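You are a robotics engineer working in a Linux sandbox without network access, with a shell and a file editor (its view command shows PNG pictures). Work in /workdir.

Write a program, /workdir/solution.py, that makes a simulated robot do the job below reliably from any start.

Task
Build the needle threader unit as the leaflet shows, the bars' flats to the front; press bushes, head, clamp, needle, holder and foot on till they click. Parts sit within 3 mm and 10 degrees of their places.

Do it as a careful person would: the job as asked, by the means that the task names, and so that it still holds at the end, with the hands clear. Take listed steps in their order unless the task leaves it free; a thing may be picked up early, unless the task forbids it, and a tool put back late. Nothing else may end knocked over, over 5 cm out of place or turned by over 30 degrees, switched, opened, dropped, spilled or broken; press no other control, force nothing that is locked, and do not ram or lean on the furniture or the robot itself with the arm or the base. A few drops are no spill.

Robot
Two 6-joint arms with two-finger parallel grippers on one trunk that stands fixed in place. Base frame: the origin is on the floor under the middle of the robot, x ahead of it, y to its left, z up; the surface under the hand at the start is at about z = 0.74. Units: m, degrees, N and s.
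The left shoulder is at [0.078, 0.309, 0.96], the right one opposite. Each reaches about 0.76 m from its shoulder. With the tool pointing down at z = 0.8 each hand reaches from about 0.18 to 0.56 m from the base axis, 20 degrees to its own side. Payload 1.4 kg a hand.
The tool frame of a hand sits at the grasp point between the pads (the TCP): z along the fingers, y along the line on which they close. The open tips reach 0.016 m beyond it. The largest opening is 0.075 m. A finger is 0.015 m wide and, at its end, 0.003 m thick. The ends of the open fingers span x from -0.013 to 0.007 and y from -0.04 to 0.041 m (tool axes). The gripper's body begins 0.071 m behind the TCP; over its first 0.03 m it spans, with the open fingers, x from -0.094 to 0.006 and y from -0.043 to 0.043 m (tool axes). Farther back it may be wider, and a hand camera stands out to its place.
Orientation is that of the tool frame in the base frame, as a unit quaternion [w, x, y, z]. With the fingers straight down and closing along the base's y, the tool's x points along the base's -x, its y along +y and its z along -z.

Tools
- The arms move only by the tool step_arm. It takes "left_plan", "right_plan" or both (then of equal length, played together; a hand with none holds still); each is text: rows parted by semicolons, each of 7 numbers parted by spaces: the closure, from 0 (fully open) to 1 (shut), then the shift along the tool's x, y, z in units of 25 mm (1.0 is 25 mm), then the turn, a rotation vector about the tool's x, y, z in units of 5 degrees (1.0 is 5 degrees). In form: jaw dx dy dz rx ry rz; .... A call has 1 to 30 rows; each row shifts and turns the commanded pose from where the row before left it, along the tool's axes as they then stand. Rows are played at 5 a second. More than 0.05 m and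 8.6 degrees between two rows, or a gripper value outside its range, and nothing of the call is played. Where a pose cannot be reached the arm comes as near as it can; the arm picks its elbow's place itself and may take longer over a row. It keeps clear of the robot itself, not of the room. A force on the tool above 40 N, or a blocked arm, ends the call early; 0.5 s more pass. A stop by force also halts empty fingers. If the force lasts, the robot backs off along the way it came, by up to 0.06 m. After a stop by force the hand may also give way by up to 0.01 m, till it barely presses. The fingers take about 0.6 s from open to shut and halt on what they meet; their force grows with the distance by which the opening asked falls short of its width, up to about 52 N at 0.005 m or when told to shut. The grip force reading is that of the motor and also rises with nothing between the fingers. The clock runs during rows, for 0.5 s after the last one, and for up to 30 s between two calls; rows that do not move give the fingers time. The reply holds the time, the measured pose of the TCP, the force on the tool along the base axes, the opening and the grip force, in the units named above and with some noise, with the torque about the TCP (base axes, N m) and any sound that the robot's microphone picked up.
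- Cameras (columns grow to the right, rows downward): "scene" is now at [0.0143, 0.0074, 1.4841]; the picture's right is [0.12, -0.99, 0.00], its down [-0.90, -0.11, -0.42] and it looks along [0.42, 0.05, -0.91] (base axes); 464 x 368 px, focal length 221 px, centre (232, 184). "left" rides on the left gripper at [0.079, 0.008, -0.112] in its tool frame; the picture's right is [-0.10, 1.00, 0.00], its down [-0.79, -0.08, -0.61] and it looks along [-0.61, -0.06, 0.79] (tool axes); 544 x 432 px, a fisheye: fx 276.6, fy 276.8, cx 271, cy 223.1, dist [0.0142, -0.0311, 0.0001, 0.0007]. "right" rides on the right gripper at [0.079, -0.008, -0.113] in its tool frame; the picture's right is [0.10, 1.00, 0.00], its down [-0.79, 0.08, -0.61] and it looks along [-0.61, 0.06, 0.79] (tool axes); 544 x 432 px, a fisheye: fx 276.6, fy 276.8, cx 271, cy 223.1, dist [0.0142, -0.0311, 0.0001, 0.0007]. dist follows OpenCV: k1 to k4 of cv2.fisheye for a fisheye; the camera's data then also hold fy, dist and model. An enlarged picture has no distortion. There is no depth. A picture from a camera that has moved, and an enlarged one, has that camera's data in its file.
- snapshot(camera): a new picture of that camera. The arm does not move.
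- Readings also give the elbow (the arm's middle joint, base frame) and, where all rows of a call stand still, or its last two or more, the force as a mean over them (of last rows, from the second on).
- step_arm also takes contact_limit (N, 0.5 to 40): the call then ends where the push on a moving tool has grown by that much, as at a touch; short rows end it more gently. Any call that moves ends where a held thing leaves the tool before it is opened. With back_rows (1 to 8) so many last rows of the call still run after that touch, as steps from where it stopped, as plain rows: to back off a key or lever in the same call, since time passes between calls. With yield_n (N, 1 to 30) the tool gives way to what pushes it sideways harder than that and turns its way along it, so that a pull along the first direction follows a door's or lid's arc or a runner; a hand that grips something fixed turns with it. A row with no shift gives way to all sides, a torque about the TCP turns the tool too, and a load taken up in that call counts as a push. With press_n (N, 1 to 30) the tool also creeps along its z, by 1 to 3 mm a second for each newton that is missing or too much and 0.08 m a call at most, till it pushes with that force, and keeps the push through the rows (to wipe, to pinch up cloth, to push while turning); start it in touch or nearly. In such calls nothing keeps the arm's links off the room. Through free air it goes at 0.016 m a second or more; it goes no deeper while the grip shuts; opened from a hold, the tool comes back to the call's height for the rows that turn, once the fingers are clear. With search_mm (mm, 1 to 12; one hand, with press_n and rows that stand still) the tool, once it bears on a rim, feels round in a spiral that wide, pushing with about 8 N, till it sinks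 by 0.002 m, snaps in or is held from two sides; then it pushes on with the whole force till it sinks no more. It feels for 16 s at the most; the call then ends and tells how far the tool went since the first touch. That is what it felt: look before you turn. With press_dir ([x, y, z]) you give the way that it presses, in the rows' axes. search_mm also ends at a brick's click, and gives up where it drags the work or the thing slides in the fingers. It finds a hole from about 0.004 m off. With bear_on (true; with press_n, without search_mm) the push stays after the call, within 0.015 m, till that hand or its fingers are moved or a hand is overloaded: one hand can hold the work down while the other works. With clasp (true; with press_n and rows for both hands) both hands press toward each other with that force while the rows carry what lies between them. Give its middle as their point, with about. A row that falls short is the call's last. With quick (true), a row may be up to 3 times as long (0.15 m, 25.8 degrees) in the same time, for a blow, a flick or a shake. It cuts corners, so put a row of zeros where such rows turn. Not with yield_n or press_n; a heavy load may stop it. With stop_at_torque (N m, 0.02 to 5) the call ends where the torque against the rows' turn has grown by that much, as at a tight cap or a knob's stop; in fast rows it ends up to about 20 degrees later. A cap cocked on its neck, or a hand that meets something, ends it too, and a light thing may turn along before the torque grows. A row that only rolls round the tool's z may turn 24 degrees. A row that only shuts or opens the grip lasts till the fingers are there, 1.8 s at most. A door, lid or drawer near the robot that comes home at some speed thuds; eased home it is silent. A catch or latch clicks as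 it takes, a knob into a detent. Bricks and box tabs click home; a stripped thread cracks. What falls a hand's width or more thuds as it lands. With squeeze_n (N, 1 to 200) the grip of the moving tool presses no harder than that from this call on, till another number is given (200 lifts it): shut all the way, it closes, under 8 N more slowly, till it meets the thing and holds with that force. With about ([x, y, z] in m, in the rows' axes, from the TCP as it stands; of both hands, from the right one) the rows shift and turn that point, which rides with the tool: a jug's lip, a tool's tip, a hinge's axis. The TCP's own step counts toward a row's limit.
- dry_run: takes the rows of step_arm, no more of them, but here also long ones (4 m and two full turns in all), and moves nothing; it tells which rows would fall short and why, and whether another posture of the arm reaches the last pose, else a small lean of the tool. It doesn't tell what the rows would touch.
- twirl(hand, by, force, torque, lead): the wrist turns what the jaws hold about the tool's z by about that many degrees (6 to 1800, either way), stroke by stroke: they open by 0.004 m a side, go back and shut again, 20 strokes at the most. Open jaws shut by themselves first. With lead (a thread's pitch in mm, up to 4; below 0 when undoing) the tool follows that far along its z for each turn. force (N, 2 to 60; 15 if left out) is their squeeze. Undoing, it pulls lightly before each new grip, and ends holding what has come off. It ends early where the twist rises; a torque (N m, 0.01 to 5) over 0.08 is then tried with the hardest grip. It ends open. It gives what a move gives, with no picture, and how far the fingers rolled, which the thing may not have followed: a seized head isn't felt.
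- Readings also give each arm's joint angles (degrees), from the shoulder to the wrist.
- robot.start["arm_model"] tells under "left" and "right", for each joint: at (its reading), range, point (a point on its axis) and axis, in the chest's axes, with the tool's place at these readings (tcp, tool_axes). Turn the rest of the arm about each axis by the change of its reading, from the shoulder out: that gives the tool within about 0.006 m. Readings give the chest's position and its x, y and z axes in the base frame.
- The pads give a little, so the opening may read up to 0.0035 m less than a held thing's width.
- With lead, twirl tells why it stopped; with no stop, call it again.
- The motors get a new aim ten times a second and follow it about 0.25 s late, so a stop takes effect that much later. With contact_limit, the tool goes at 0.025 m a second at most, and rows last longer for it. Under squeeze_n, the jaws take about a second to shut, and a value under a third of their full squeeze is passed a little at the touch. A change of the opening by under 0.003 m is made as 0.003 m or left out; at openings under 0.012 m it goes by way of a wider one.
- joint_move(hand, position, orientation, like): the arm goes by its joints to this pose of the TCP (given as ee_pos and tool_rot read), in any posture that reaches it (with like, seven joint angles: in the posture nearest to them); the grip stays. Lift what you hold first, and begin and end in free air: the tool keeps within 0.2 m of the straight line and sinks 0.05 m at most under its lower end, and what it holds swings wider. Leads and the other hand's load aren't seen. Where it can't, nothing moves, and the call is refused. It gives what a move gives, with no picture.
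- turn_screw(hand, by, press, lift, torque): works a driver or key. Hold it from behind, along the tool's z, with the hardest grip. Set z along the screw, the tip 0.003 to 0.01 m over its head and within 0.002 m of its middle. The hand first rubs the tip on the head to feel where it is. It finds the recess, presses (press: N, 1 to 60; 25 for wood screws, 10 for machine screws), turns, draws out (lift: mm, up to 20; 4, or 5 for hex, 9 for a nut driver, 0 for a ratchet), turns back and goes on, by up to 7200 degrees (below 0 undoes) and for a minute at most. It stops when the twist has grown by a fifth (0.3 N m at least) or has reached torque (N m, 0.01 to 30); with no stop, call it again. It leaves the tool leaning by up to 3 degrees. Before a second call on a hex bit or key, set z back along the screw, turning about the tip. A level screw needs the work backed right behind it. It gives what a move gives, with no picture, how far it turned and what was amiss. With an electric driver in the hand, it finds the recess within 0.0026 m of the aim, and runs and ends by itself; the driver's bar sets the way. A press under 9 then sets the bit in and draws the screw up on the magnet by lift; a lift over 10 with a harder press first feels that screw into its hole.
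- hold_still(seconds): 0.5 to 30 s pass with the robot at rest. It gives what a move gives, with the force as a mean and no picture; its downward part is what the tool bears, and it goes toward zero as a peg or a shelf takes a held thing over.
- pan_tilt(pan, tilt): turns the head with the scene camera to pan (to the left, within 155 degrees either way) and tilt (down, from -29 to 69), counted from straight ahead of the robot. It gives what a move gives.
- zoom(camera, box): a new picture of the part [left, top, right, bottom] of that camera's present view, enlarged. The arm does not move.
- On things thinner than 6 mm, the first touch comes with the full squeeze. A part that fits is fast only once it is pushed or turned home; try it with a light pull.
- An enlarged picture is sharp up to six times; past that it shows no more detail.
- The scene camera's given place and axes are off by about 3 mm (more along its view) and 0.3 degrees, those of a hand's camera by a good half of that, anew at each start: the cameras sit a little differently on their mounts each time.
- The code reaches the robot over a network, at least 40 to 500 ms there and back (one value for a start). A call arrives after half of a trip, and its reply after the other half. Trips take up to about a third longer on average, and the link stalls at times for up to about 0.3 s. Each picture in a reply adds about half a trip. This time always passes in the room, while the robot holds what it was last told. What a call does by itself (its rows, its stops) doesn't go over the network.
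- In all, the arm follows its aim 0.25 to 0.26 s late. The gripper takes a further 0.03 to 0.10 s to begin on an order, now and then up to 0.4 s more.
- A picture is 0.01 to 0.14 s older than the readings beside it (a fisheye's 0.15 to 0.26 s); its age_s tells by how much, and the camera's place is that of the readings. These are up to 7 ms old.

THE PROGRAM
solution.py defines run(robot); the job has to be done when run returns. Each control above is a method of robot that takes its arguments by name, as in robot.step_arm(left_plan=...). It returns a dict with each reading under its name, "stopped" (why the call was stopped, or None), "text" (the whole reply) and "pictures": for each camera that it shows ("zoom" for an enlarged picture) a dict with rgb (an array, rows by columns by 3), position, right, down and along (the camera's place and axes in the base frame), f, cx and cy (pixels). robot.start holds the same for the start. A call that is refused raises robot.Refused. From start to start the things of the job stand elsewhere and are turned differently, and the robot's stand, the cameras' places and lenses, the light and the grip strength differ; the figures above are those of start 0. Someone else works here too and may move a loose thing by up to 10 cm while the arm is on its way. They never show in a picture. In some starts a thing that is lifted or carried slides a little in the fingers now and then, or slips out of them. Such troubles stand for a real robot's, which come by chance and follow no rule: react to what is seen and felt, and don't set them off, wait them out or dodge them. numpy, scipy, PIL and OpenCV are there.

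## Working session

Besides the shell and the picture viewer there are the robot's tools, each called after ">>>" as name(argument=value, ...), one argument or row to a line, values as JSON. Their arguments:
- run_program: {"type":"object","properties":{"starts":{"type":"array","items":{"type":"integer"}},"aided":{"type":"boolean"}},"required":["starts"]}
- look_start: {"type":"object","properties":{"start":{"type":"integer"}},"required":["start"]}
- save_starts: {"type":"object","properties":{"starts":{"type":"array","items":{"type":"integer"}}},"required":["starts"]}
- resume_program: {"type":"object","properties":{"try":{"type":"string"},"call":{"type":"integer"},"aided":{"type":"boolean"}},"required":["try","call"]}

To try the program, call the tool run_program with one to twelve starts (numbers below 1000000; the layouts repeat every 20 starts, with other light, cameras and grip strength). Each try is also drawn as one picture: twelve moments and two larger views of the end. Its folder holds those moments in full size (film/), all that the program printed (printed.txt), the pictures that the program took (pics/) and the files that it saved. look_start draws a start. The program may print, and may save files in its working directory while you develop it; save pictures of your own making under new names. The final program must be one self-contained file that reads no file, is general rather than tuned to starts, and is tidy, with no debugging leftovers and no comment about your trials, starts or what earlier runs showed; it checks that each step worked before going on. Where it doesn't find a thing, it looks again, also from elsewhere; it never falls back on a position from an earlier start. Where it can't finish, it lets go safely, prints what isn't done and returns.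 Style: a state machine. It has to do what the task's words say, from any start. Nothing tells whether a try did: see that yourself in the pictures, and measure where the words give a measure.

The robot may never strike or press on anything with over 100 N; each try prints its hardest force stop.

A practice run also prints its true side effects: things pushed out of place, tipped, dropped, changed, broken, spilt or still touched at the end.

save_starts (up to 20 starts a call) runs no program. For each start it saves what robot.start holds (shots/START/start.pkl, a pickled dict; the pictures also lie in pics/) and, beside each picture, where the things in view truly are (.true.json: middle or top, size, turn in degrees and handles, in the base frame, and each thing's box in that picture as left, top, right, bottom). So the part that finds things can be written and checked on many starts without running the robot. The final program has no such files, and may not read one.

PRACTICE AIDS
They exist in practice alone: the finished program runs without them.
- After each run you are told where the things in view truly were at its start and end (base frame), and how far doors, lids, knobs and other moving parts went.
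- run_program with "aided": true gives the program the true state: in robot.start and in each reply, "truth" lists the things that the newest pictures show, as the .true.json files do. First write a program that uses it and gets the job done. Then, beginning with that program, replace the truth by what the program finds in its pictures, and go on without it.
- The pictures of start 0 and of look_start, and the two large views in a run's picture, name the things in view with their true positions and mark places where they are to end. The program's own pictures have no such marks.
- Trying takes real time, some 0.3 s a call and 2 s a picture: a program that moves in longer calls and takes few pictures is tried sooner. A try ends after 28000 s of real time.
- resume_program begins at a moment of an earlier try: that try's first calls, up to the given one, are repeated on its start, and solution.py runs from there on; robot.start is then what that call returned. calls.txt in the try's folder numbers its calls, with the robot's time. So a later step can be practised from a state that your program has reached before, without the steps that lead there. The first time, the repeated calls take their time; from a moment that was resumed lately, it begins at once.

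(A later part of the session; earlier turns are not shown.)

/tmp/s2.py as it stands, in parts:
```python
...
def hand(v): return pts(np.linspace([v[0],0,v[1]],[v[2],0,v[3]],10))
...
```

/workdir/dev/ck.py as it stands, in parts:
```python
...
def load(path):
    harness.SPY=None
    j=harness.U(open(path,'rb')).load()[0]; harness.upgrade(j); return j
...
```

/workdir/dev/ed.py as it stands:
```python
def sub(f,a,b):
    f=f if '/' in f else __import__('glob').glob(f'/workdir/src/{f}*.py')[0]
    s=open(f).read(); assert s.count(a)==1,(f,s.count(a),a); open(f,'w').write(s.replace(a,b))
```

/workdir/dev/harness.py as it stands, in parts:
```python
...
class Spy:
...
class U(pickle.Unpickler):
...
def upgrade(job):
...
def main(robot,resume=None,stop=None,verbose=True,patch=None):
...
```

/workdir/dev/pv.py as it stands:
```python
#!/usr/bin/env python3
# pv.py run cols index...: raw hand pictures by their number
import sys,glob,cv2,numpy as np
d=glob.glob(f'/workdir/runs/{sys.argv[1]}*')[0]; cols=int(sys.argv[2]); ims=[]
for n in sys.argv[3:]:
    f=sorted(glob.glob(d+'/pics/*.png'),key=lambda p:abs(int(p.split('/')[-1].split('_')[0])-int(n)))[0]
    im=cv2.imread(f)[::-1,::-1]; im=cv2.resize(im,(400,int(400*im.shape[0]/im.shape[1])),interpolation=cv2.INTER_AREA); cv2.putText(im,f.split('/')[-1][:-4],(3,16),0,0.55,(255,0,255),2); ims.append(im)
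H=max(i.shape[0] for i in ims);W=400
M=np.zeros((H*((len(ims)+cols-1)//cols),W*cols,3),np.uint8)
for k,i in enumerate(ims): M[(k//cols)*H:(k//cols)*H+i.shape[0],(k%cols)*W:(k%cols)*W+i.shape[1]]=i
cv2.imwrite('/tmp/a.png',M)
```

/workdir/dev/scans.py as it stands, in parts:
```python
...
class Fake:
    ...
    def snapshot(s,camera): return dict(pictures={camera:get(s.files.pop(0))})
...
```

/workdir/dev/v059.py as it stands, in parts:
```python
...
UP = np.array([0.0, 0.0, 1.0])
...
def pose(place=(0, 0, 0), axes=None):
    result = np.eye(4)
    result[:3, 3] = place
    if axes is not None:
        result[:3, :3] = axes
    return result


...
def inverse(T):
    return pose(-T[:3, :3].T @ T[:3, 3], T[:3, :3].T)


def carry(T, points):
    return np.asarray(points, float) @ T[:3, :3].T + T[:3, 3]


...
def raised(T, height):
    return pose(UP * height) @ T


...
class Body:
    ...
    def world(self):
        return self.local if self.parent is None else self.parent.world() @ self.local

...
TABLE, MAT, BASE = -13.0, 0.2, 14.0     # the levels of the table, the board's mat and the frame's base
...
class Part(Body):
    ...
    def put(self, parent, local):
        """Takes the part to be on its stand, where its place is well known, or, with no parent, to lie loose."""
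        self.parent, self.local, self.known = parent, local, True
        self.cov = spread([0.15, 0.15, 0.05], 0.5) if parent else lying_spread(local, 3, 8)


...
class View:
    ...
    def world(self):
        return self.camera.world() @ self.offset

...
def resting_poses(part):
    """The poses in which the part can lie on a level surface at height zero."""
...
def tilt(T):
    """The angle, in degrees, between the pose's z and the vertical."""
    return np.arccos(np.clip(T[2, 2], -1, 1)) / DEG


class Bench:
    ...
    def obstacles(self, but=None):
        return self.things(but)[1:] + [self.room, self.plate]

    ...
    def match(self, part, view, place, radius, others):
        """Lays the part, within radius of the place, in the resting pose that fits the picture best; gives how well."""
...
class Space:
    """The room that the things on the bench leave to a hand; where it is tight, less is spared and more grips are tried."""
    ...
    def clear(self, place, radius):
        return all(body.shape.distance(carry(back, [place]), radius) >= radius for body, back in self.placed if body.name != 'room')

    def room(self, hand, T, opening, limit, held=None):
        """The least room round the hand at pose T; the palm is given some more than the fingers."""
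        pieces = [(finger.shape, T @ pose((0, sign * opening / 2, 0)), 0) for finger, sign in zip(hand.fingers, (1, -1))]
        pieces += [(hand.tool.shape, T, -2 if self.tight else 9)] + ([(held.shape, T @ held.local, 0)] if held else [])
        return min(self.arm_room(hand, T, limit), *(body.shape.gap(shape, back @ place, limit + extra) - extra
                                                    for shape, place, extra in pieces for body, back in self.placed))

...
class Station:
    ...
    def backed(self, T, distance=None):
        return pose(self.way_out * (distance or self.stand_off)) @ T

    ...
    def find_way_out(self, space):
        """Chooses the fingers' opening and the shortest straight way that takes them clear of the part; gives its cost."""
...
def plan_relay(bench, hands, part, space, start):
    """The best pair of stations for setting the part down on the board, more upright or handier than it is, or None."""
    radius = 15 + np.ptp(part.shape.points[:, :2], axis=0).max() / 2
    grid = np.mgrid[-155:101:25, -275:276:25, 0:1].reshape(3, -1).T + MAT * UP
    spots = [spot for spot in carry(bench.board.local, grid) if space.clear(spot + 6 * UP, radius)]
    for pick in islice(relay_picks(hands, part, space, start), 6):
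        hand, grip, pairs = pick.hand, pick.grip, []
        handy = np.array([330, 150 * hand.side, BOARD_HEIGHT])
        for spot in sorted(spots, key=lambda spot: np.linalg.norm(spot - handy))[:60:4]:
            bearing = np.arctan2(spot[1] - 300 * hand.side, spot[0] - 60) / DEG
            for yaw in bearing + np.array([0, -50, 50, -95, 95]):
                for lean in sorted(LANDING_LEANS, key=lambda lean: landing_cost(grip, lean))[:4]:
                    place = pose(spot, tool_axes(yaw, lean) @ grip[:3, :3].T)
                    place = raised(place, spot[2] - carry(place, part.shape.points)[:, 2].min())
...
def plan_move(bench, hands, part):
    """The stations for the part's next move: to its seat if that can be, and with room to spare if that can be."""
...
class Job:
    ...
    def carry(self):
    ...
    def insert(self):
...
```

View /tmp/a.png

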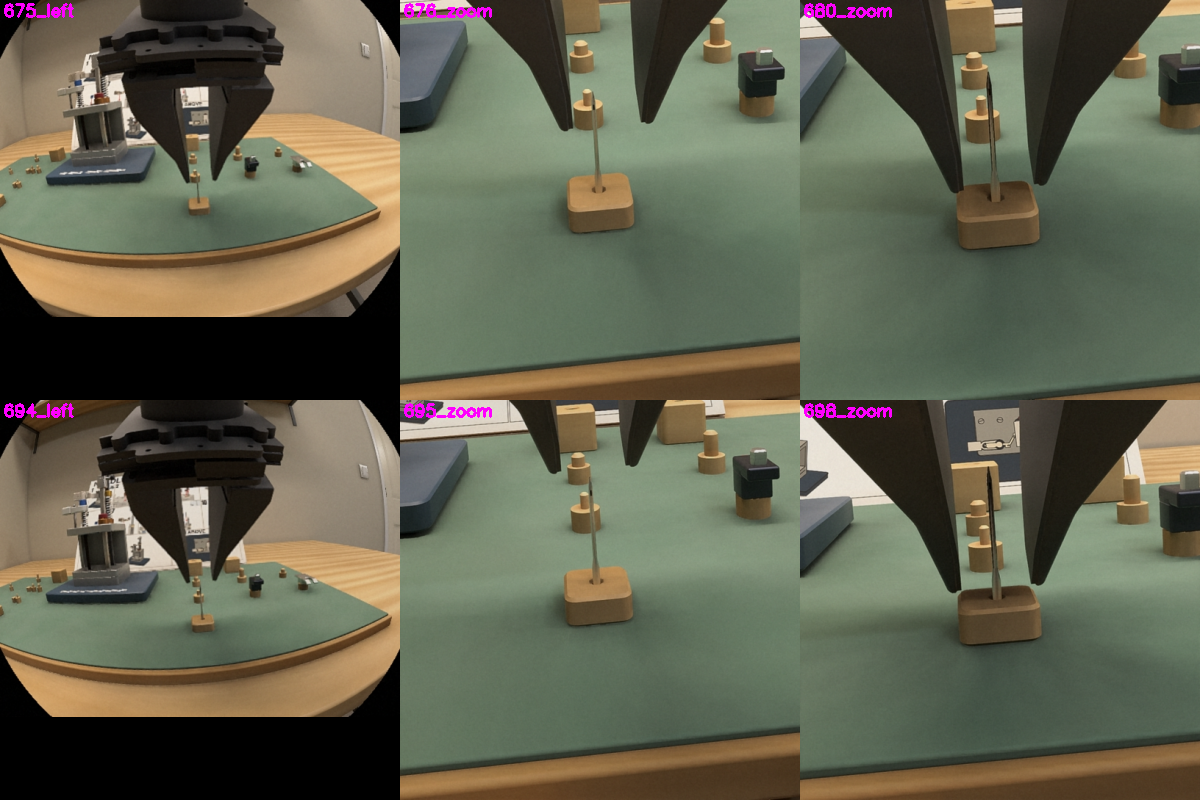

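```bash
cd /workdir; cp -r src /tmp/src_059; cat dev/harness.py; cat dev/full.py; cat dev/build.sh; grep -n "def hides" -A22 src/s2*
```

```text
import sys,os,traceback,copy
sys.path.insert(0,'/workdir/dev')
import ld
from ld import *
class Spy:
    def __init__(s,robot,n=0): s.r=robot; s.n=n; s.t=robot.start['time']; s.start=robot.start; s.Refused=robot.Refused; s.truth={}
    def __getattr__(s,name):
        f=getattr(s.r,name)
        def call(**k):
            s.n+=1; r=f(**k); s.t=r.get('time',s.t)
            tx=r.get('text','')
            if r.get('truth'): s.truth=r['truth']
            if 'left_ft_torque' in r: s.last=r
            extra=[l for l in tx.split('\n') if not l.startswith(('time','left_','right_','chest','head pan'))] if name in('step_arm','hold_still','joint_move') else []
            ex=' | '.join(extra).strip()
            if r.get('stopped') or any(w in tx.lower() for w in ('click','thud','sound','heard','slip','left the')): log('   !!',name,r.get('stopped'),ex[:300])
            RAW.write(f'{s.n} {name} {str(k)[-160:]}\n   {ex[:300]}\n')
            return r
        return call
class P(pickle.Pickler):
    def persistent_id(s,o): return 'robot' if isinstance(o,Spy) else 'none' if isinstance(o,Shape) or (isinstance(o,np.ndarray) and o.size>100000) else None
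class U(pickle.Unpickler):
    def persistent_load(s,i): return SPY if i=='robot' else None
    def find_class(s,m,n): return getattr(ld,n) if m=='ld' else super().find_class(m,n)
def log(*a): print(f'{SPY.n:4d} {SPY.t:6.1f}',*a,file=OUT,flush=True)
def deg(s): return np.asarray(s)/np.repeat([1,DEG],3)
NAMES={'shaft':'threader shaft','lever':'threader lever','rear bush':'bronze bush','front bush':'bronze bush','head':'threader head','clamp':'needle clamp','needle':'machine needle','holder':'foot holder','foot':'zigzag foot','frame':'head frame'}
SAID={}
def truth(job):
    T=SPY.truth; SPY.truth={}
    if isinstance(T,dict): T=[t for v in T.values() for t in (v if isinstance(v,list) else [v])]
    for p in [job.bench.frame]+job.bench.parts:
        c=[t for t in T if t['name']==NAMES.get(p.name,p.name)]
        if not c or not getattr(p,'known',True): continue
        W=p.world(); m=carry(W,(p.shape.bounds[0]+p.shape.bounds[1])/2)
        t=min(c,key=lambda t:np.linalg.norm(np.array(t['centre'])*1000-m)); e=np.array(t['centre'])*1000-m
        if p is job.bench.frame and (SPY.n>20 or 'off' in SAID): SAID.setdefault('off',e)
        if 'off' not in SAID: return
        e=e-SAID['off']
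        far=np.linalg.norm(e)>3.5 and len(c)>=1+('bush' in p.name) and np.linalg.norm(e-SAID.get(p.name,0))>2
        if far: SAID[p.name]=e
        if p is job.part or far: log('      MOVED' if far else '      true',p.name,e.round(1),'yaw %.0f/%.0f tilt %s/%.0f'%(t['yaw']+90,np.degrees(np.arctan2(W[1,0],W[0,0])),t.get('tilt'),np.degrees(np.arccos(min(W[2,2],1)))),np.array(t['centre'])*1000 if far else '')
def upgrade(job):
    b=job.bench; nb=Bench(SPY)
    fresh=Job(type('R',(),dict(start=pickle.load(open('/workdir/shots/0/start.pkl','rb')))))
    for old,new in zip([job,b]+job.hands,[fresh,nb]+fresh.hands):
        for k,v in vars(new).items(): vars(old).setdefault(k,v)
    for p,n in zip(b.parts,nb.parts):
        for k,v in vars(n).items():
            if k not in('local','parent','cov','known','done','weight') and (k not in vars(p) or k in('home','seat','onto','gate','grip','width','yaws','lift','press','shape','squeeze','proof')): setattr(p,k,v)
        if p.done and p.parent is b.frame and p.onto!='frame':
            p.attach(b.named[p.onto],p.cov); p.weight=p.idle_weight
    for k in('board','stands','frame','room','plate','deck','on_deck'): getattr(b,k).shape=getattr(nb,k).shape
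    b.deck.parent=b.on_deck.parent=b.frame
    for p in b.parts:
        if p.cov is None and p.parent is b.board: p.put(b.board,p.local) if p.known else None
    b.frame.seat=np.eye(4); b.rods=[b.named[r.name] for r in nb.rods]
    for h in job.hands:
        for f,sg in zip(h.fingers,(1,-1)): f.shape=finger_shape(sg)
        h.tool.shape=palm_shape(h.side); h.screens[2].shape=Shape(h.tool.shape.solids[0])
def main(robot,resume=None,stop=None,verbose=True,patch=None):
    global SPY,OUT,RAW
    OUT=open('log.txt','w'); RAW=open('raw.txt','w'); SPY=Spy(robot); os.makedirs('ov',exist_ok=True); os.makedirs('ck',exist_ok=True)
    open('cat.py','w').write(ld.SRC)
    solve=Fit.solve
    ota=Hand.take
    def ta(h,reply): ota(h,reply); h.force=np.array(reply.get(h.name+'_mean force',reply[h.name+'_force']))
    Hand.take=ta
    def solve2(f,loose=()):
        t0=time.time(); pre=[(b.local,b.cov) for b in f.free+list(loose)]; solve(f,loose)
        v=f.views[0]; inn=[(b.name[:9],deg(step_between(p,b.local)).round(1).tolist()[(3 if b in loose else 0):]) for b,(p,c) in zip(f.free,pre)]
        job=JOB[0]; sp=''
        if job.part is not None and job.part in f.bodies: sp='part %.2f/%d'%f.support([job.part])
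        if len(f.bodies)==1: log('      alt',sp,inn[0][1]); return
        log('   fit','W' if v.dist is not None else 'Z','all %.2f/%d'%f.support(f.bodies),sp,*[f'{n} {x}' for n,x in inn])
        truth(job)
        Image.fromarray(overlay(v,f.bodies,f.obstacles,dot=0.7)).save(f'ov/{SPY.n:04d}.jpg',quality=88)
    Fit.solve=solve2
    ore=Job.reconsider; osu=Fit.support
    def re_(j,fit,a,b):
        got=[]
        def su(f,bodies,step=None):
            r=osu(f,bodies,step)
            if step is not None: got.append('%.2f/%d'%r)
            return r
        Fit.support=su
        try: r=ore(j,fit,a,b)
        finally: Fit.support=osu
        if r or NOW[0]=='check': log('      RECONSIDER',NOW[0],j.part.name,r,'new, old:',*got)
        return r
    Job.reconsider=re_
    ose=Hand.settle
    def se(h,goal,point,*a):
        e=deg(h.miss(goal,point)[0]); n=SPY.n; r=ose(h,goal,point,*a); log('   settle',e.round(1),'%d ->'%(SPY.n-n),deg(h.miss(goal,point)[0]).round(1)); return r
    Hand.settle=se
    onu=Hand.nudge
    def nu(h,c):
        q=h.q; onu(h,c); log('      nudge',c/DEG,(h.q-q)/DEG)
    Hand.nudge=nu
    owi=Hand.wiggle
    def wi(h,r):
        d=JOB[0].depth(); T=h.tool.local; owi(h,r); log('   wiggle',r,'depth %.1f -> %.1f'%(d,JOB[0].depth()),h.tool.local[:3,3]-T[:3,3],'F',h.force)
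    Hand.wiggle=wi
    osl=Hand.slide
    def sl(h,goal,*a,**k):
        d=np.linalg.norm(goal[:3,3]-h.tool.local[:3,3]); osl(h,goal,*a,**k); log('   slide %.0f'%d,'miss',deg(h.miss(goal,np.zeros(3))[0]),'F',h.force,'gap %.1f'%h.gap)
    Hand.slide=sl
    opl=Hand.play; DATA=open('plays.pkl','wb')
    def pl(h,aims,**k):
        a0,q0,t0=h.aim.copy(),h.q.copy(),SPY.t
        try:
            opl(h,aims,**k)
            if NOW[0] in('press','engage') and sys._getframe(1).f_code.co_name!='wiggle':
                j=JOB[0]; W=j.part.world(); log('     push depth %.1f'%j.depth(),'xy',(W[:3,3]-j.bench.seat_place(j.part))[:2].round(1),'tilt',(W[:2,2]/DEG).round(1),'M',np.array(SPY.last[h.name+'_ft_torque']),'F',h.force)
        finally: pickle.dump(dict(side=h.side,a0=a0,q0=q0,aims=np.array(aims),q=h.q.copy(),t0=t0,t=SPY.t,state=NOW[0],by=sys._getframe(1).f_code.co_name,F=h.force,n=SPY.n),DATA); DATA.flush()
    Hand.play=pl
    if resume:
        job,state,n=U(open(resume,'rb')).load(); SPY.n=n; upgrade(job)
    else: job,state=Job(SPY),'survey'
    JOB[:]=[job]
    class Stop(BaseException): pass
    names=[n for n in Job.__dict__ if n in STATES]
    for nm in names:
        def wrap(nm,old):
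            def f(j):
                if nm in CHECK: OUT.write(f'# real {time.time()-T0:.0f}\n'); P(open(f'ck/{SPY.n:04d}_{nm}_{(j.part.name if j.part else "").replace(" ","_")}.pkl','wb')).dump((j,nm,SPY.n))
                if stop and stop(j,nm): raise Stop()
                info=''; NOW[0]=nm
                if nm=='approach':
                    g=lambda T:(round(np.degrees(np.arctan2(-T[0,1],T[1,1]))),round(np.degrees(np.arccos(min(-T[2,2],1)))))
                    info=f'{j.hand.name} {g(j.pick.tool)} {g(j.place.tool)} at {j.part.world()[:3,3].round()}'
                elif nm in('lift','carry','align','engage','insert','press','release','back_off'):
                    W=inverse(j.bench.frame.world())@j.part.world()
                    info=f'gap {j.hand.gap:.1f} off {W[:3,3]-j.part.seat[:3,3]} tilt {W[:2,2]/DEG} yaw {np.degrees(np.arctan2(W[1,0],W[0,0])):.1f}'
                    if nm in('lift','align'): info+=f' hold {deg(step_between(inverse(j.pick.grip),j.part.local))}'
                log(nm.upper(),j.part.name if j.part else '',info)
                try: return old(j)
                except (Interrupted,SPY.Refused) as e: log('   TROUBLE',e); raise
            f.__name__=nm
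            return f
        setattr(Job,nm,wrap(nm,getattr(Job,nm)))
    if patch: patch(job)
    if resume: Job.survey=lambda j:getattr(j,state)
    try: job.run()
    except Stop: log('stopped by harness')
    except Exception: log(traceback.format_exc()); print(traceback.format_exc()[-600:])
T0=time.time(); JOB=[]; NOW=['']
STATES='survey choose search plan approach grasp lift carry align engage insert press release check recover finish report identify miss_part back_off'.split()
CHECK=('choose','plan','grasp','carry','align','press','search','recover')
import sys; sys.path.insert(0,'/workdir/dev')
import harness
def run(robot):
    harness.main(robot)
#!/bin/sh
cat /workdir/src/s[0-9]*.py > /workdir/solution.py
152:    def hides(self, points, eye):
153-        """Which of the points this shape hides from the eye (all in its own axes)."""
154-        hidden = np.zeros(len(points), bool)
155-        rays = eye - points
156-        slopes = 1 / np.where(np.abs(rays) < 1e-9, 1e-9, rays)
157-        a, b = (self.low[:, None] - points) * slopes, (self.high[:, None] - points) * slopes
158-        near = np.maximum(np.minimum(a, b).max(2), 0) < np.minimum(np.maximum(a, b).min(2), 1)
159-        for solid, which in zip(self.blocking, near):
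160-            which = np.flatnonzero(which & ~hidden)
161-            if len(which):
162-                rate = rays[which] @ solid.planes[:, :3].T
163-                reach = (solid.planes[:, 3] - 0.06 - points[which] @ solid.planes[:, :3].T) / np.where(rate == 0, 1e-9, rate)
164-                hidden[which] = np.where(rate < 0, reach, 0).max(1) < np.where(rate >= 0, reach, 1).min(1)
165-        return hidden
166-
167-
168-class Body:
169-    """Something with a pose in its parent's axes: a part, a hand, a finger, a camera."""
170-
171-    def __init__(self, name, local, parent=None, shape=None, weight=1.0):
172-        self.name, self.local, self.parent, self.shape, self.weight = name, local, parent, shape, weight
173-        self.cov = None
174-
```

```bash
cd /workdir/dev; PYTHONPATH=. python3 - <<'E'
from ed import sub
sub('s7','''        if any(space.room(hand, raised(self.tool, h), self.width, 2) < 0.6 + min(h / 10, 1) for h in heights):
            self.cost = np.inf
        else:
            hidden = sum(space.hidden(carry(T, hand.mount[:3, 3]), carry(T @ inverse(self.grip), self.part.grip))
                         for T in (raised(self.tool, self.rise), self.tool))
            self.cost += self.find_way_out(space) + 4 * hidden
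''','''        blocked = any(space.room(hand, raised(self.tool, h), self.width, 2) < 0.6 + min(h / 10, 1) for h in heights)
        self.cost += np.inf if blocked else self.find_way_out(space)
        if self.cost < np.inf:
            spot = carry(self.place, self.part.grip)
            sights = [(self.tool, spot), (raised(self.tool, self.rise), spot + self.rise * UP)]
            sights += [] if self.fitting else [(self.backed(self.tool), spot)]
            self.cost += 4 * sum(space.hidden(carry(T, hand.mount[:3, 3]), place) for T, place in sights)
''')
sub('s8','''        if self.bench.match(part, view, middle, 14, self.hand.screens) < 1.5 * part.proof:
''','''        if self.bench.match(part, view, middle, 14, self.hand.screens + [self.bench.plate]) < 1.5 * part.proof:
''')
sub('s8','''        """The part is not to be had where it was taken to be."""
        self.vacant.append(self.part.world()[:3, 3])
''','''        """The part is not to be had where it was taken to be, or not from that side."""
        self.vacant.append(self.part.world()[:3, 3])
        self.part.failures += [self.pick.tool] if self.hand else []
''')
E
cd /workdir; ls runs | grep -E "start(33|213|313|413|433|453|473|493|513|533)$"; ls runs/054_start533/ck | head -20; cat dev/ld.py; python3 dev/pv.py 059_start553 3 $(ls runs/059_start553/pics | grep png | cut -c1-3 | awk '$1>150 && $1<225' | tail -9 | tr '\n' ' ')
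```

```text
016_start33
031_start213
037_start413
038_start413
039_start433
043_start473
049_start473
052_start493
053_start513
054_start533
0047_choose_.pkl
0047_search_rear_bush.pkl
0055_plan_rear_bush.pkl
0062_grasp_rear_bush.pkl
0078_carry_rear_bush.pkl
0082_align_rear_bush.pkl
0111_carry_rear_bush.pkl
0114_align_rear_bush.pkl
0124_press_rear_bush.pkl
0131_choose_rear_bush.pkl
0131_plan_front_bush.pkl
0137_grasp_front_bush.pkl
0147_carry_front_bush.pkl
0151_align_front_bush.pkl
0172_plan_front_bush.pkl
0178_plan_front_bush.pkl
0184_grasp_front_bush.pkl
0192_carry_front_bush.pkl
0195_align_front_bush.pkl
0210_plan_front_bush.pkl
import glob,pickle,json,time,sys
from PIL import Image, ImageDraw
SRC=''.join(open(f).read() for f in sorted(glob.glob(__import__('os').environ.get('SRCDIR','/workdir/src')+'/s[0-9]*.py')))
open('/tmp/sol_cat.py','w').write(SRC)
exec(compile(SRC,'/tmp/sol_cat.py','exec'))
np.set_printoptions(precision=2,suppress=True,linewidth=200)
def overlay(view,bodies,obst=None,scale=1,dot=0,col=None,gain=1):
    im=cv2.resize(np.clip(view.rgb*float(gain),0,255).astype(np.uint8),None,fx=scale,fy=scale,interpolation=cv2.INTER_CUBIC)
    s=view.samples(bodies,bodies if obst is None else obst)
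    if len(s['owner']):
        u=view.project(s['points'])
        pl,st=view.edges_across(*view.linearise(s['points'],s['along'],[],[])[:2],4)
        hit=(st*(np.abs(pl)<1.25)).sum(1)>0.3
        for p,h in zip(u*scale-0.5,hit):
            c=col or ((0,255,0) if h else (255,0,0))
            if dot: cv2.circle(im,(int(p[0]*16),int(p[1]*16)),int(dot*16),c,-1,cv2.LINE_AA,4)
            else: im[int(round(p[1])),int(round(p[0]))]=c
    return im
def tile(ims,cols,path,labels=None):
    H=max(i.shape[0] for i in ims);W=max(i.shape[1] for i in ims)
    M=np.zeros((H*((len(ims)+cols-1)//cols),W*cols,3),np.uint8)
    for k,i in enumerate(ims):
        y,x=(k//cols)*H,(k%cols)*W; M[y:y+i.shape[0],x:x+i.shape[1]]=i
        cv2.putText(M,str(labels[k] if labels else k),(x+3,y+14),0,0.5,(255,0,255),1,cv2.LINE_AA)
    Image.fromarray(M).save(path)
def kit_bodies(place,shapes=None):
    S=shapes or make_shapes(); kit=Body('kit',pose(place))
    return kit,[Body(n,pose(HOMES.get(n,(0,0,0))),kit,s) for n,s in S.items() if n in HOMES or n in('mat','frame','stands')]
def group_views(g,sel=None):
    C=camera_pose(g['pics'][0][1]); tool=Body('h',C@pose((0,0,130))); cam=Body('c',pose((0,0,-130)),tool); tool.cov=spread(6,3.5)
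    return tool,cam,[View(c,cam,inverse(C)@camera_pose(c)) for n,c in g['pics']]
def tri(obs):
    A=0;b=0
    for v,u in obs:
        d=v.rays(np.array([u],float))[0]; M=np.eye(3)-np.outer(d,d); A=A+M; b=b+M@v.world()[:3,3]
    X=np.linalg.solve(A,b); return X,max(np.linalg.norm(v.project(X)-u) for v,u in obs)
def tool_pose(st,side):
    q=st[side+'_tool_rot']; return pose(np.array(st[side+'_ee_pos'])*1000,Rotation.from_quat([*q[1:],q[0]]).as_matrix())
```

View /tmp/a.png

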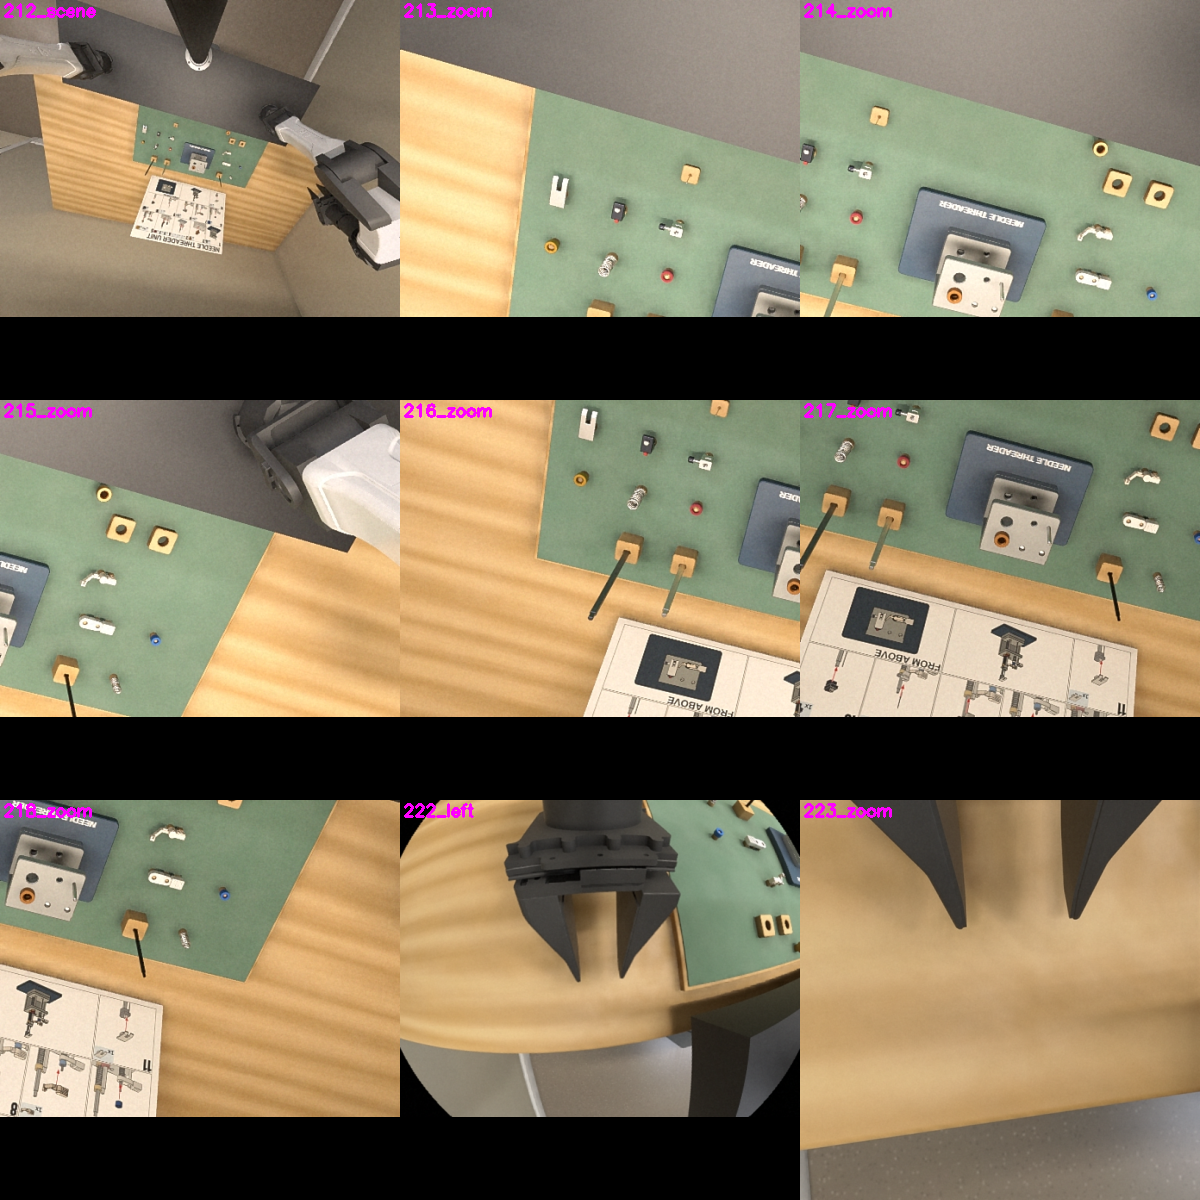

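```bash
cd /workdir; grep -h "APPROACH.*bush" runs/05[2-7]_*/log.txt | awk '{print}' | sed -E 's/.*at \[ *//; s/\]//' | awk '{print int($1/20)*20}' | sort -n | uniq -c
cat > dev/t_plate.py <<'E'
import sys; sys.path.insert(0,'/workdir/dev')
import harness; from harness import *
class R: start=pickle.load(open('/workdir/shots/0/start.pkl','rb')); Refused=Exception
harness.SPY=Spy(R)
job,st,n=U(open('/workdir/runs/054_start533/ck/0131_plan_front_bush.pkl','rb')).load(); upgrade(job)
p=job.part; print(p.name,p.world()[:3,3],tilt(p.world()))
g=lambda T:(round(np.degrees(np.arctan2(-T[0,1],T[1,1]))),round(np.degrees(np.arccos(min(-T[2,2],1)))))
def show():
    t=time.time(); s=plan_move(job.bench,job.hands,p)
    if not s: print('none'); return
    a,b=s; sp=Space(job.bench.obstacles(p)); h=a.hand
    hid=[sp.hidden(carry(T,h.mount[:3,3]),carry(a.place,p.grip)) for T in (a.backed(a.tool),a.tool)]
    print(p.world()[:3,3].round(),h.name,g(a.tool),g(b.tool),'fit' if b.fitting else b.place[:3,3].round(),'cost %.1f %.1f'%(a.cost,b.cost),'hidden',hid,'%.1fs'%(time.time()-t))
    return a
show()
z=job.bench.board.local[2,3]+MAT; rest=[r for r in resting_poses(p) if r[2,2]>0.9][0]
for x,y in((196,206),(185,150),(205,100),(190,-100),(215,200),(180,260)):
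    p.put(None,pose((x,y,z))@rest); p.failures=[]
    a=show()
E
SRCDIR=/tmp/src_059 python3 dev/t_plate.py; echo; python3 dev/t_plate.py
```

```text
      1 160
      4 220
      7 240
      5 260
      8 280
      6 300
      2 320
     14 340
      6 360
     12 380
     14 400
      2 420
     15 440
      5 460
      7 480
      3 500
      9 520
      3 540
      4 560
      2 600
      5 620
front bush [513.91 233.12 758.55] 179.6802898836387
[514. 233. 759.] left (-60, 38) (-92, 32) [252. 130. 768.] cost 2.5 1.6 hidden [np.float64(0.0), np.float64(0.0)] 1.5s
[196. 206. 755.] left (-15, 0) (-15, 0) fit cost 9.2 2.6 hidden [np.float64(1.0), np.float64(1.0)] 2.2s
[185. 150. 755.] left (0, 0) (-15, 0) fit cost 9.5 2.6 hidden [np.float64(1.0), np.float64(1.0)] 2.4s
[205. 100. 755.] right (135, 40) (30, 40) fit cost 2.9 4.4 hidden [np.float64(0.0), np.float64(0.0)] 3.4s
[ 190. -100.  755.] left (-150, 45) (15, 45) fit cost 5.1 4.5 hidden [np.float64(0.0), np.float64(0.0)] 3.1s
[215. 200. 755.] left (-30, 0) (-15, 0) fit cost 1.1 2.6 hidden [np.float64(0.0), np.float64(0.0)] 2.3s
[180. 260. 755.] left (-4, 4) (-15, 4) fit cost 9.7 2.1 hidden [np.float64(1.0), np.float64(1.0)] 7.9s

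front bush [513.91 233.12 758.55] 179.6802898836387
[514. 233. 759.] left (-60, 38) (-92, 32) [252. 130. 768.] cost 2.5 1.6 hidden [np.float64(0.0), np.float64(0.0)] 1.7s
[196. 206. 755.] left (-15, 0) (-15, 0) fit cost 13.2 2.6 hidden [np.float64(1.0), np.float64(1.0)] 2.5s
[185. 150. 755.] left (0, 0) (-15, 0) fit cost 13.5 2.6 hidden [np.float64(1.0), np.float64(1.0)] 2.8s
[205. 100. 755.] right (135, 40) (30, 40) fit cost 2.9 4.4 hidden [np.float64(0.0), np.float64(0.0)] 3.3s
[ 190. -100.  755.] left (-150, 45) (15, 45) fit cost 5.1 4.5 hidden [np.float64(0.0), np.float64(0.0)] 3.0s
[215. 200. 755.] left (-30, 0) (-15, 0) fit cost 1.1 2.6 hidden [np.float64(0.0), np.float64(0.0)] 2.4s
[180. 260. 755.] left (-4, 4) (-15, 4) fit cost 13.7 2.1 hidden [np.float64(1.0), np.float64(1.0)] 7.6s
```

```bash
cd /workdir/dev; PYTHONPATH=. python3 - <<'E'
from ed import sub
sub('s7','''        if self.cost < np.inf:
            spot = carry(self.place, self.part.grip)
            sights = [(self.tool, spot), (raised(self.tool, self.rise), spot + self.rise * UP)]
            sights += [] if self.fitting else [(self.backed(self.tool), spot)]
            self.cost += 4 * sum(space.hidden(carry(T, hand.mount[:3, 3]), place) for T, place in sights)
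''','''        if self.cost < np.inf:
            self.cost += self.view_cost(space)
''')
sub('s7','''    def check(self, space):
''','''    def view_cost(self, space):
        """The cost of what hides the part from the camera. A loose part has to be in sight, also from the stand-off."""
        eye, spot = self.hand.mount[:3, 3], carry(self.place, self.part.grip)
        low, high = (space.hidden(carry(raised(self.tool, h), eye), spot + h * UP) for h in (0, self.rise))
        if self.fitting or self.part.parent:
            return 4 * (low + high)
        afar = space.hidden(carry(self.backed(self.tool), eye), spot)
        return 4 * (low + high + afar) if max(low, afar) < 0.7 else np.inf

    def check(self, space):
''')
E
cd /workdir; python3 dev/t_plate.py; ls dev; nproc
```

```text
front bush [513.91 233.12 758.55] 179.6802898836387
[514. 233. 759.] left (-60, 38) (-92, 32) [252. 130. 768.] cost 2.5 1.6 hidden [np.float64(0.0), np.float64(0.0)] 1.6s
[196. 206. 755.] right (124, 50) (15, 50) fit cost 2.9 5.7 hidden [np.float64(0.0), np.float64(0.0)] 12.9s
[185. 150. 755.] right (144, 50) (15, 50) fit cost 6.2 5.7 hidden [np.float64(0.0), np.float64(0.0)] 14.1s
[205. 100. 755.] right (135, 40) (30, 40) fit cost 2.9 4.4 hidden [np.float64(0.0), np.float64(0.0)] 3.3s
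[ 190. -100.  755.] left (-150, 45) (15, 45) fit cost 5.1 4.5 hidden [np.float64(0.0), np.float64(0.0)] 3.0s
[215. 200. 755.] left (-30, 0) (-15, 0) fit cost 1.1 2.6 hidden [np.float64(0.0), np.float64(0.0)] 2.3s
none
__pycache__
backs.py
blocks.py
build.sh
bundle.py
ck.py
drops.py
ed.py
errs.pkl
exp1.py
exp2.py
exp3.py
final.py
full.py
grips.py
groups.pkl
harness.py
kin0.py
kin1.py
lags.py
ld.py
lib0.py
lib1.py
mont.py
needle1.py
needle2.py
ov.py
plantest.py
plays.py
plot.py
poses.pkl
presses.py
pv.py
routetest.py
scans.py
scantest.py
selfcheck.py
setup.py
show.py
sl.py
slideeval.py
slides.py
slidetest.py
spec.pkl
stuck.py
summ.py
t_plate.py
touch.py
v037.py
v053.py
v059.py
2
```

```bash
cd /workdir/dev; PYTHONPATH=. python3 - <<'E'
from ed import sub
sub('s7','''    spots = [spot for spot in carry(bench.board.local, grid) if space.clear(spot + 6 * UP, radius)]
''','''    in_sight = bench.plate.shape.bounds[1][0] + 55
    spots = [spot for spot in carry(bench.board.local, grid) if spot[0] > in_sight and space.clear(spot + 6 * UP, radius)]
''')
E
cd /workdir; cat > dev/t_plans.py <<'E'
import sys; sys.path.insert(0,'/workdir/dev')
import harness; from harness import *
class R: start=pickle.load(open('/workdir/shots/0/start.pkl','rb')); Refused=Exception
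harness.SPY=Spy(R)
g=lambda T:(round(np.degrees(np.arctan2(-T[0,1],T[1,1]))),round(np.degrees(np.arccos(min(-T[2,2],1)))))
for f in sorted(glob.glob('/workdir/runs/057_*/ck/*_plan_*.pkl')+glob.glob('/workdir/runs/054_*/ck/*_plan_*.pkl')):
    job,st,n=U(open(f,'rb')).load(); p=job.part
    if p.parent is not None: continue
    upgrade(job); s=plan_move(job.bench,job.hands,p)
    print(f[14:26],f.split('/')[-1][:4],p.name,p.world()[:3,3].round(),'%.0f'%tilt(p.world()),*((s[0].hand.name,g(s[0].tool),g(s[1].tool),'fit' if s[1].fitting else s[1].place[:3,3].round()) if s else ['NONE']),flush=True)
E
(SRCDIR=/tmp/src_059 timeout 280 python3 dev/t_plans.py > /tmp/p_old.txt 2>&1 &) ; sleep 3; timeout 280 python3 dev/t_plans.py > /tmp/p_new.txt 2>&1; wc -l /tmp/p_old.txt /tmp/p_new.txt; grep -c NONE /tmp/p_old.txt /tmp/p_new.txt; diff /tmp/p_old.txt /tmp/p_new.txt
```

```text
   79 /tmp/p_old.txt
   79 /tmp/p_new.txt
  158 total
/tmp/p_old.txt:8
/tmp/p_new.txt:10
27c27
< 054_start528 1145 needle [ 674. -139.  742.] 91 right (-9, 45) (-22, 20) [ 346. -148.  755.]
---
> 054_start528 1145 needle [ 674. -139.  742.] 91 NONE
35c35
< 054_start528 1233 needle [674. 151. 742.] 91 left (-3, 45) (-122, 20) [346. 152. 755.]
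---
> 054_start528 1233 needle [674. 151. 742.] 91 NONE
```

```bash
cd /workdir; grep -n "pan_tilt" runs/059_start553/calls.txt | head -5; grep -n "def put" -A8 src/s[23]*; cat > solution.py <<'E'
import sys; sys.path.insert(0,'/workdir/dev')
import harness
class Wrap:
    def __init__(s,r,start): s.r=r; s.start=start; s.Refused=r.Refused
    def __getattr__(s,n): return getattr(s.r,n)
def patch(job):
    p=job.bench.parts[0]; p.put(job.bench.frame,p.seat); p.done=True; p.weight=p.idle_weight
def run(robot):
    a=robot.snapshot(camera='left'); b=robot.snapshot(camera='right'); c=robot.hold_still(seconds=0.5)
    start=dict(c); start['pictures']={**a['pictures'],**b['pictures']}
    harness.main(Wrap(robot,start),patch=patch,stop=lambda j,s: s=='choose' and j.bench.parts[1].done)
E
```

```text
3:3 4.4 s pan_tilt
49:49 88.3 s pan_tilt
178:178 321.2 s pan_tilt
192:192 340.3 s pan_tilt
221:221 390.4 s pan_tilt
src/s3_model.py:80:    def put(self, parent, local):
src/s3_model.py-81-        """Takes the part to be on its stand, where its place is well known, or, with no parent, to lie loose."""
src/s3_model.py-82-        self.parent, self.local, self.known = parent, local, True
src/s3_model.py-83-        self.cov = spread([0.15, 0.15, 0.05], 0.5) if parent else lying_spread(local, 3, 8)
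src/s3_model.py-84-
src/s3_model.py-85-
src/s3_model.py-86-def make_parts():
src/s3_model.py-87-    """The parts in the leaflet's order."""
src/s3_model.py-88-    bar, square, across = range(-32, 33, 8), (0,), (-90, 90)
```

>>> resume_program(
  try="059_start553",
  call=178,
  aided=true,
)

```text
start 553: the program ran to its end; ended at 833 s after 282 calls; force stops 0; side effects: none; picture: runs/060_start553/film.png
truly, at the start (base frame, m): threader shaft middle [0.42, 0.24, 0.812], turned -90.0 degrees; needle bar middle [0.421, -0.03, 0.818], turned -90.0 degrees; presser bar middle [0.421, -0.095, 0.835], turned -90.0 degrees; oil ring middle [0.35, -0.03, 0.764], turned -90.0 degrees; presser spring middle [0.35, -0.095, 0.778], turned -90.0 degrees; presser collar middle [0.35, -0.16, 0.765], turned -90.0 degrees; return spring middle [0.42, 0.305, 0.772], turned -90.0 degrees; threader lever middle [0.35, 0.255, 0.766], turned -90.0 degrees; stop collar middle [0.35, 0.33, 0.765], turned -90.0 degrees; bronze bush middle [0.507, 0.235, 0.748], turned -146.0 degrees; bronze bush middle [0.409, 0.003, 0.761], turned -22.0 degrees; threader head middle [0.295, 0.236, 0.767], turned -90.0 degrees; needle clamp middle [0.29, -0.036, 0.77], turned -90.0 degrees; foot holder middle [0.288, -0.095, 0.771], turned -90.0 degrees; zigzag foot middle [0.285, -0.16, 0.765], turned -90.0 degrees; head frame middle [0.35, 0.105, 0.818], turned -90.0 degrees
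truly, at the end (base frame, m): threader shaft middle [0.421, 0.24, 0.812], turned -90.0 degrees; needle bar middle [0.42, -0.03, 0.818], turned -90.0 degrees; presser bar middle [0.421, -0.095, 0.835], turned -90.0 degrees; oil ring middle [0.35, -0.03, 0.764], turned -90.0 degrees; presser spring middle [0.35, -0.095, 0.778], turned -90.0 degrees; presser collar middle [0.35, -0.16, 0.765], turned -90.0 degrees; return spring middle [0.42, 0.305, 0.772], turned -90.0 degrees; threader lever middle [0.35, 0.255, 0.766], turned -90.0 degrees; stop collar middle [0.35, 0.33, 0.765], turned -90.0 degrees; bronze bush middle [0.348, 0.093, 0.849], turned -119.0 degrees; bronze bush middle [0.367, 0.093, 0.849], turned -101.0 degrees; threader head middle [0.295, 0.236, 0.767], turned -90.0 degrees; needle clamp middle [0.29, -0.036, 0.77], turned -90.0 degrees; machine needle middle [0.23, -0.03, 0.772], turned -90.0 degrees; foot holder middle [0.288, -0.095, 0.771], turned -90.0 degrees; zigzag foot middle [0.285, -0.16, 0.765], turned -90.0 degrees
carry was cut short: stopped in row 14 (right hand): the held thing left the tool; the commanded pose is now the measured one
grasp was cut short: the front bush is not between the fingers
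grasp was cut short: it found no way there; nothing moved
approach was cut short: it found no way there; nothing moved
approach was cut short: it found no way there; nothing moved
approach was cut short: it found no way there; nothing moved
approach was cut short: it found no way there; nothing moved
approach was cut short: it found no way there; nothing moved
```

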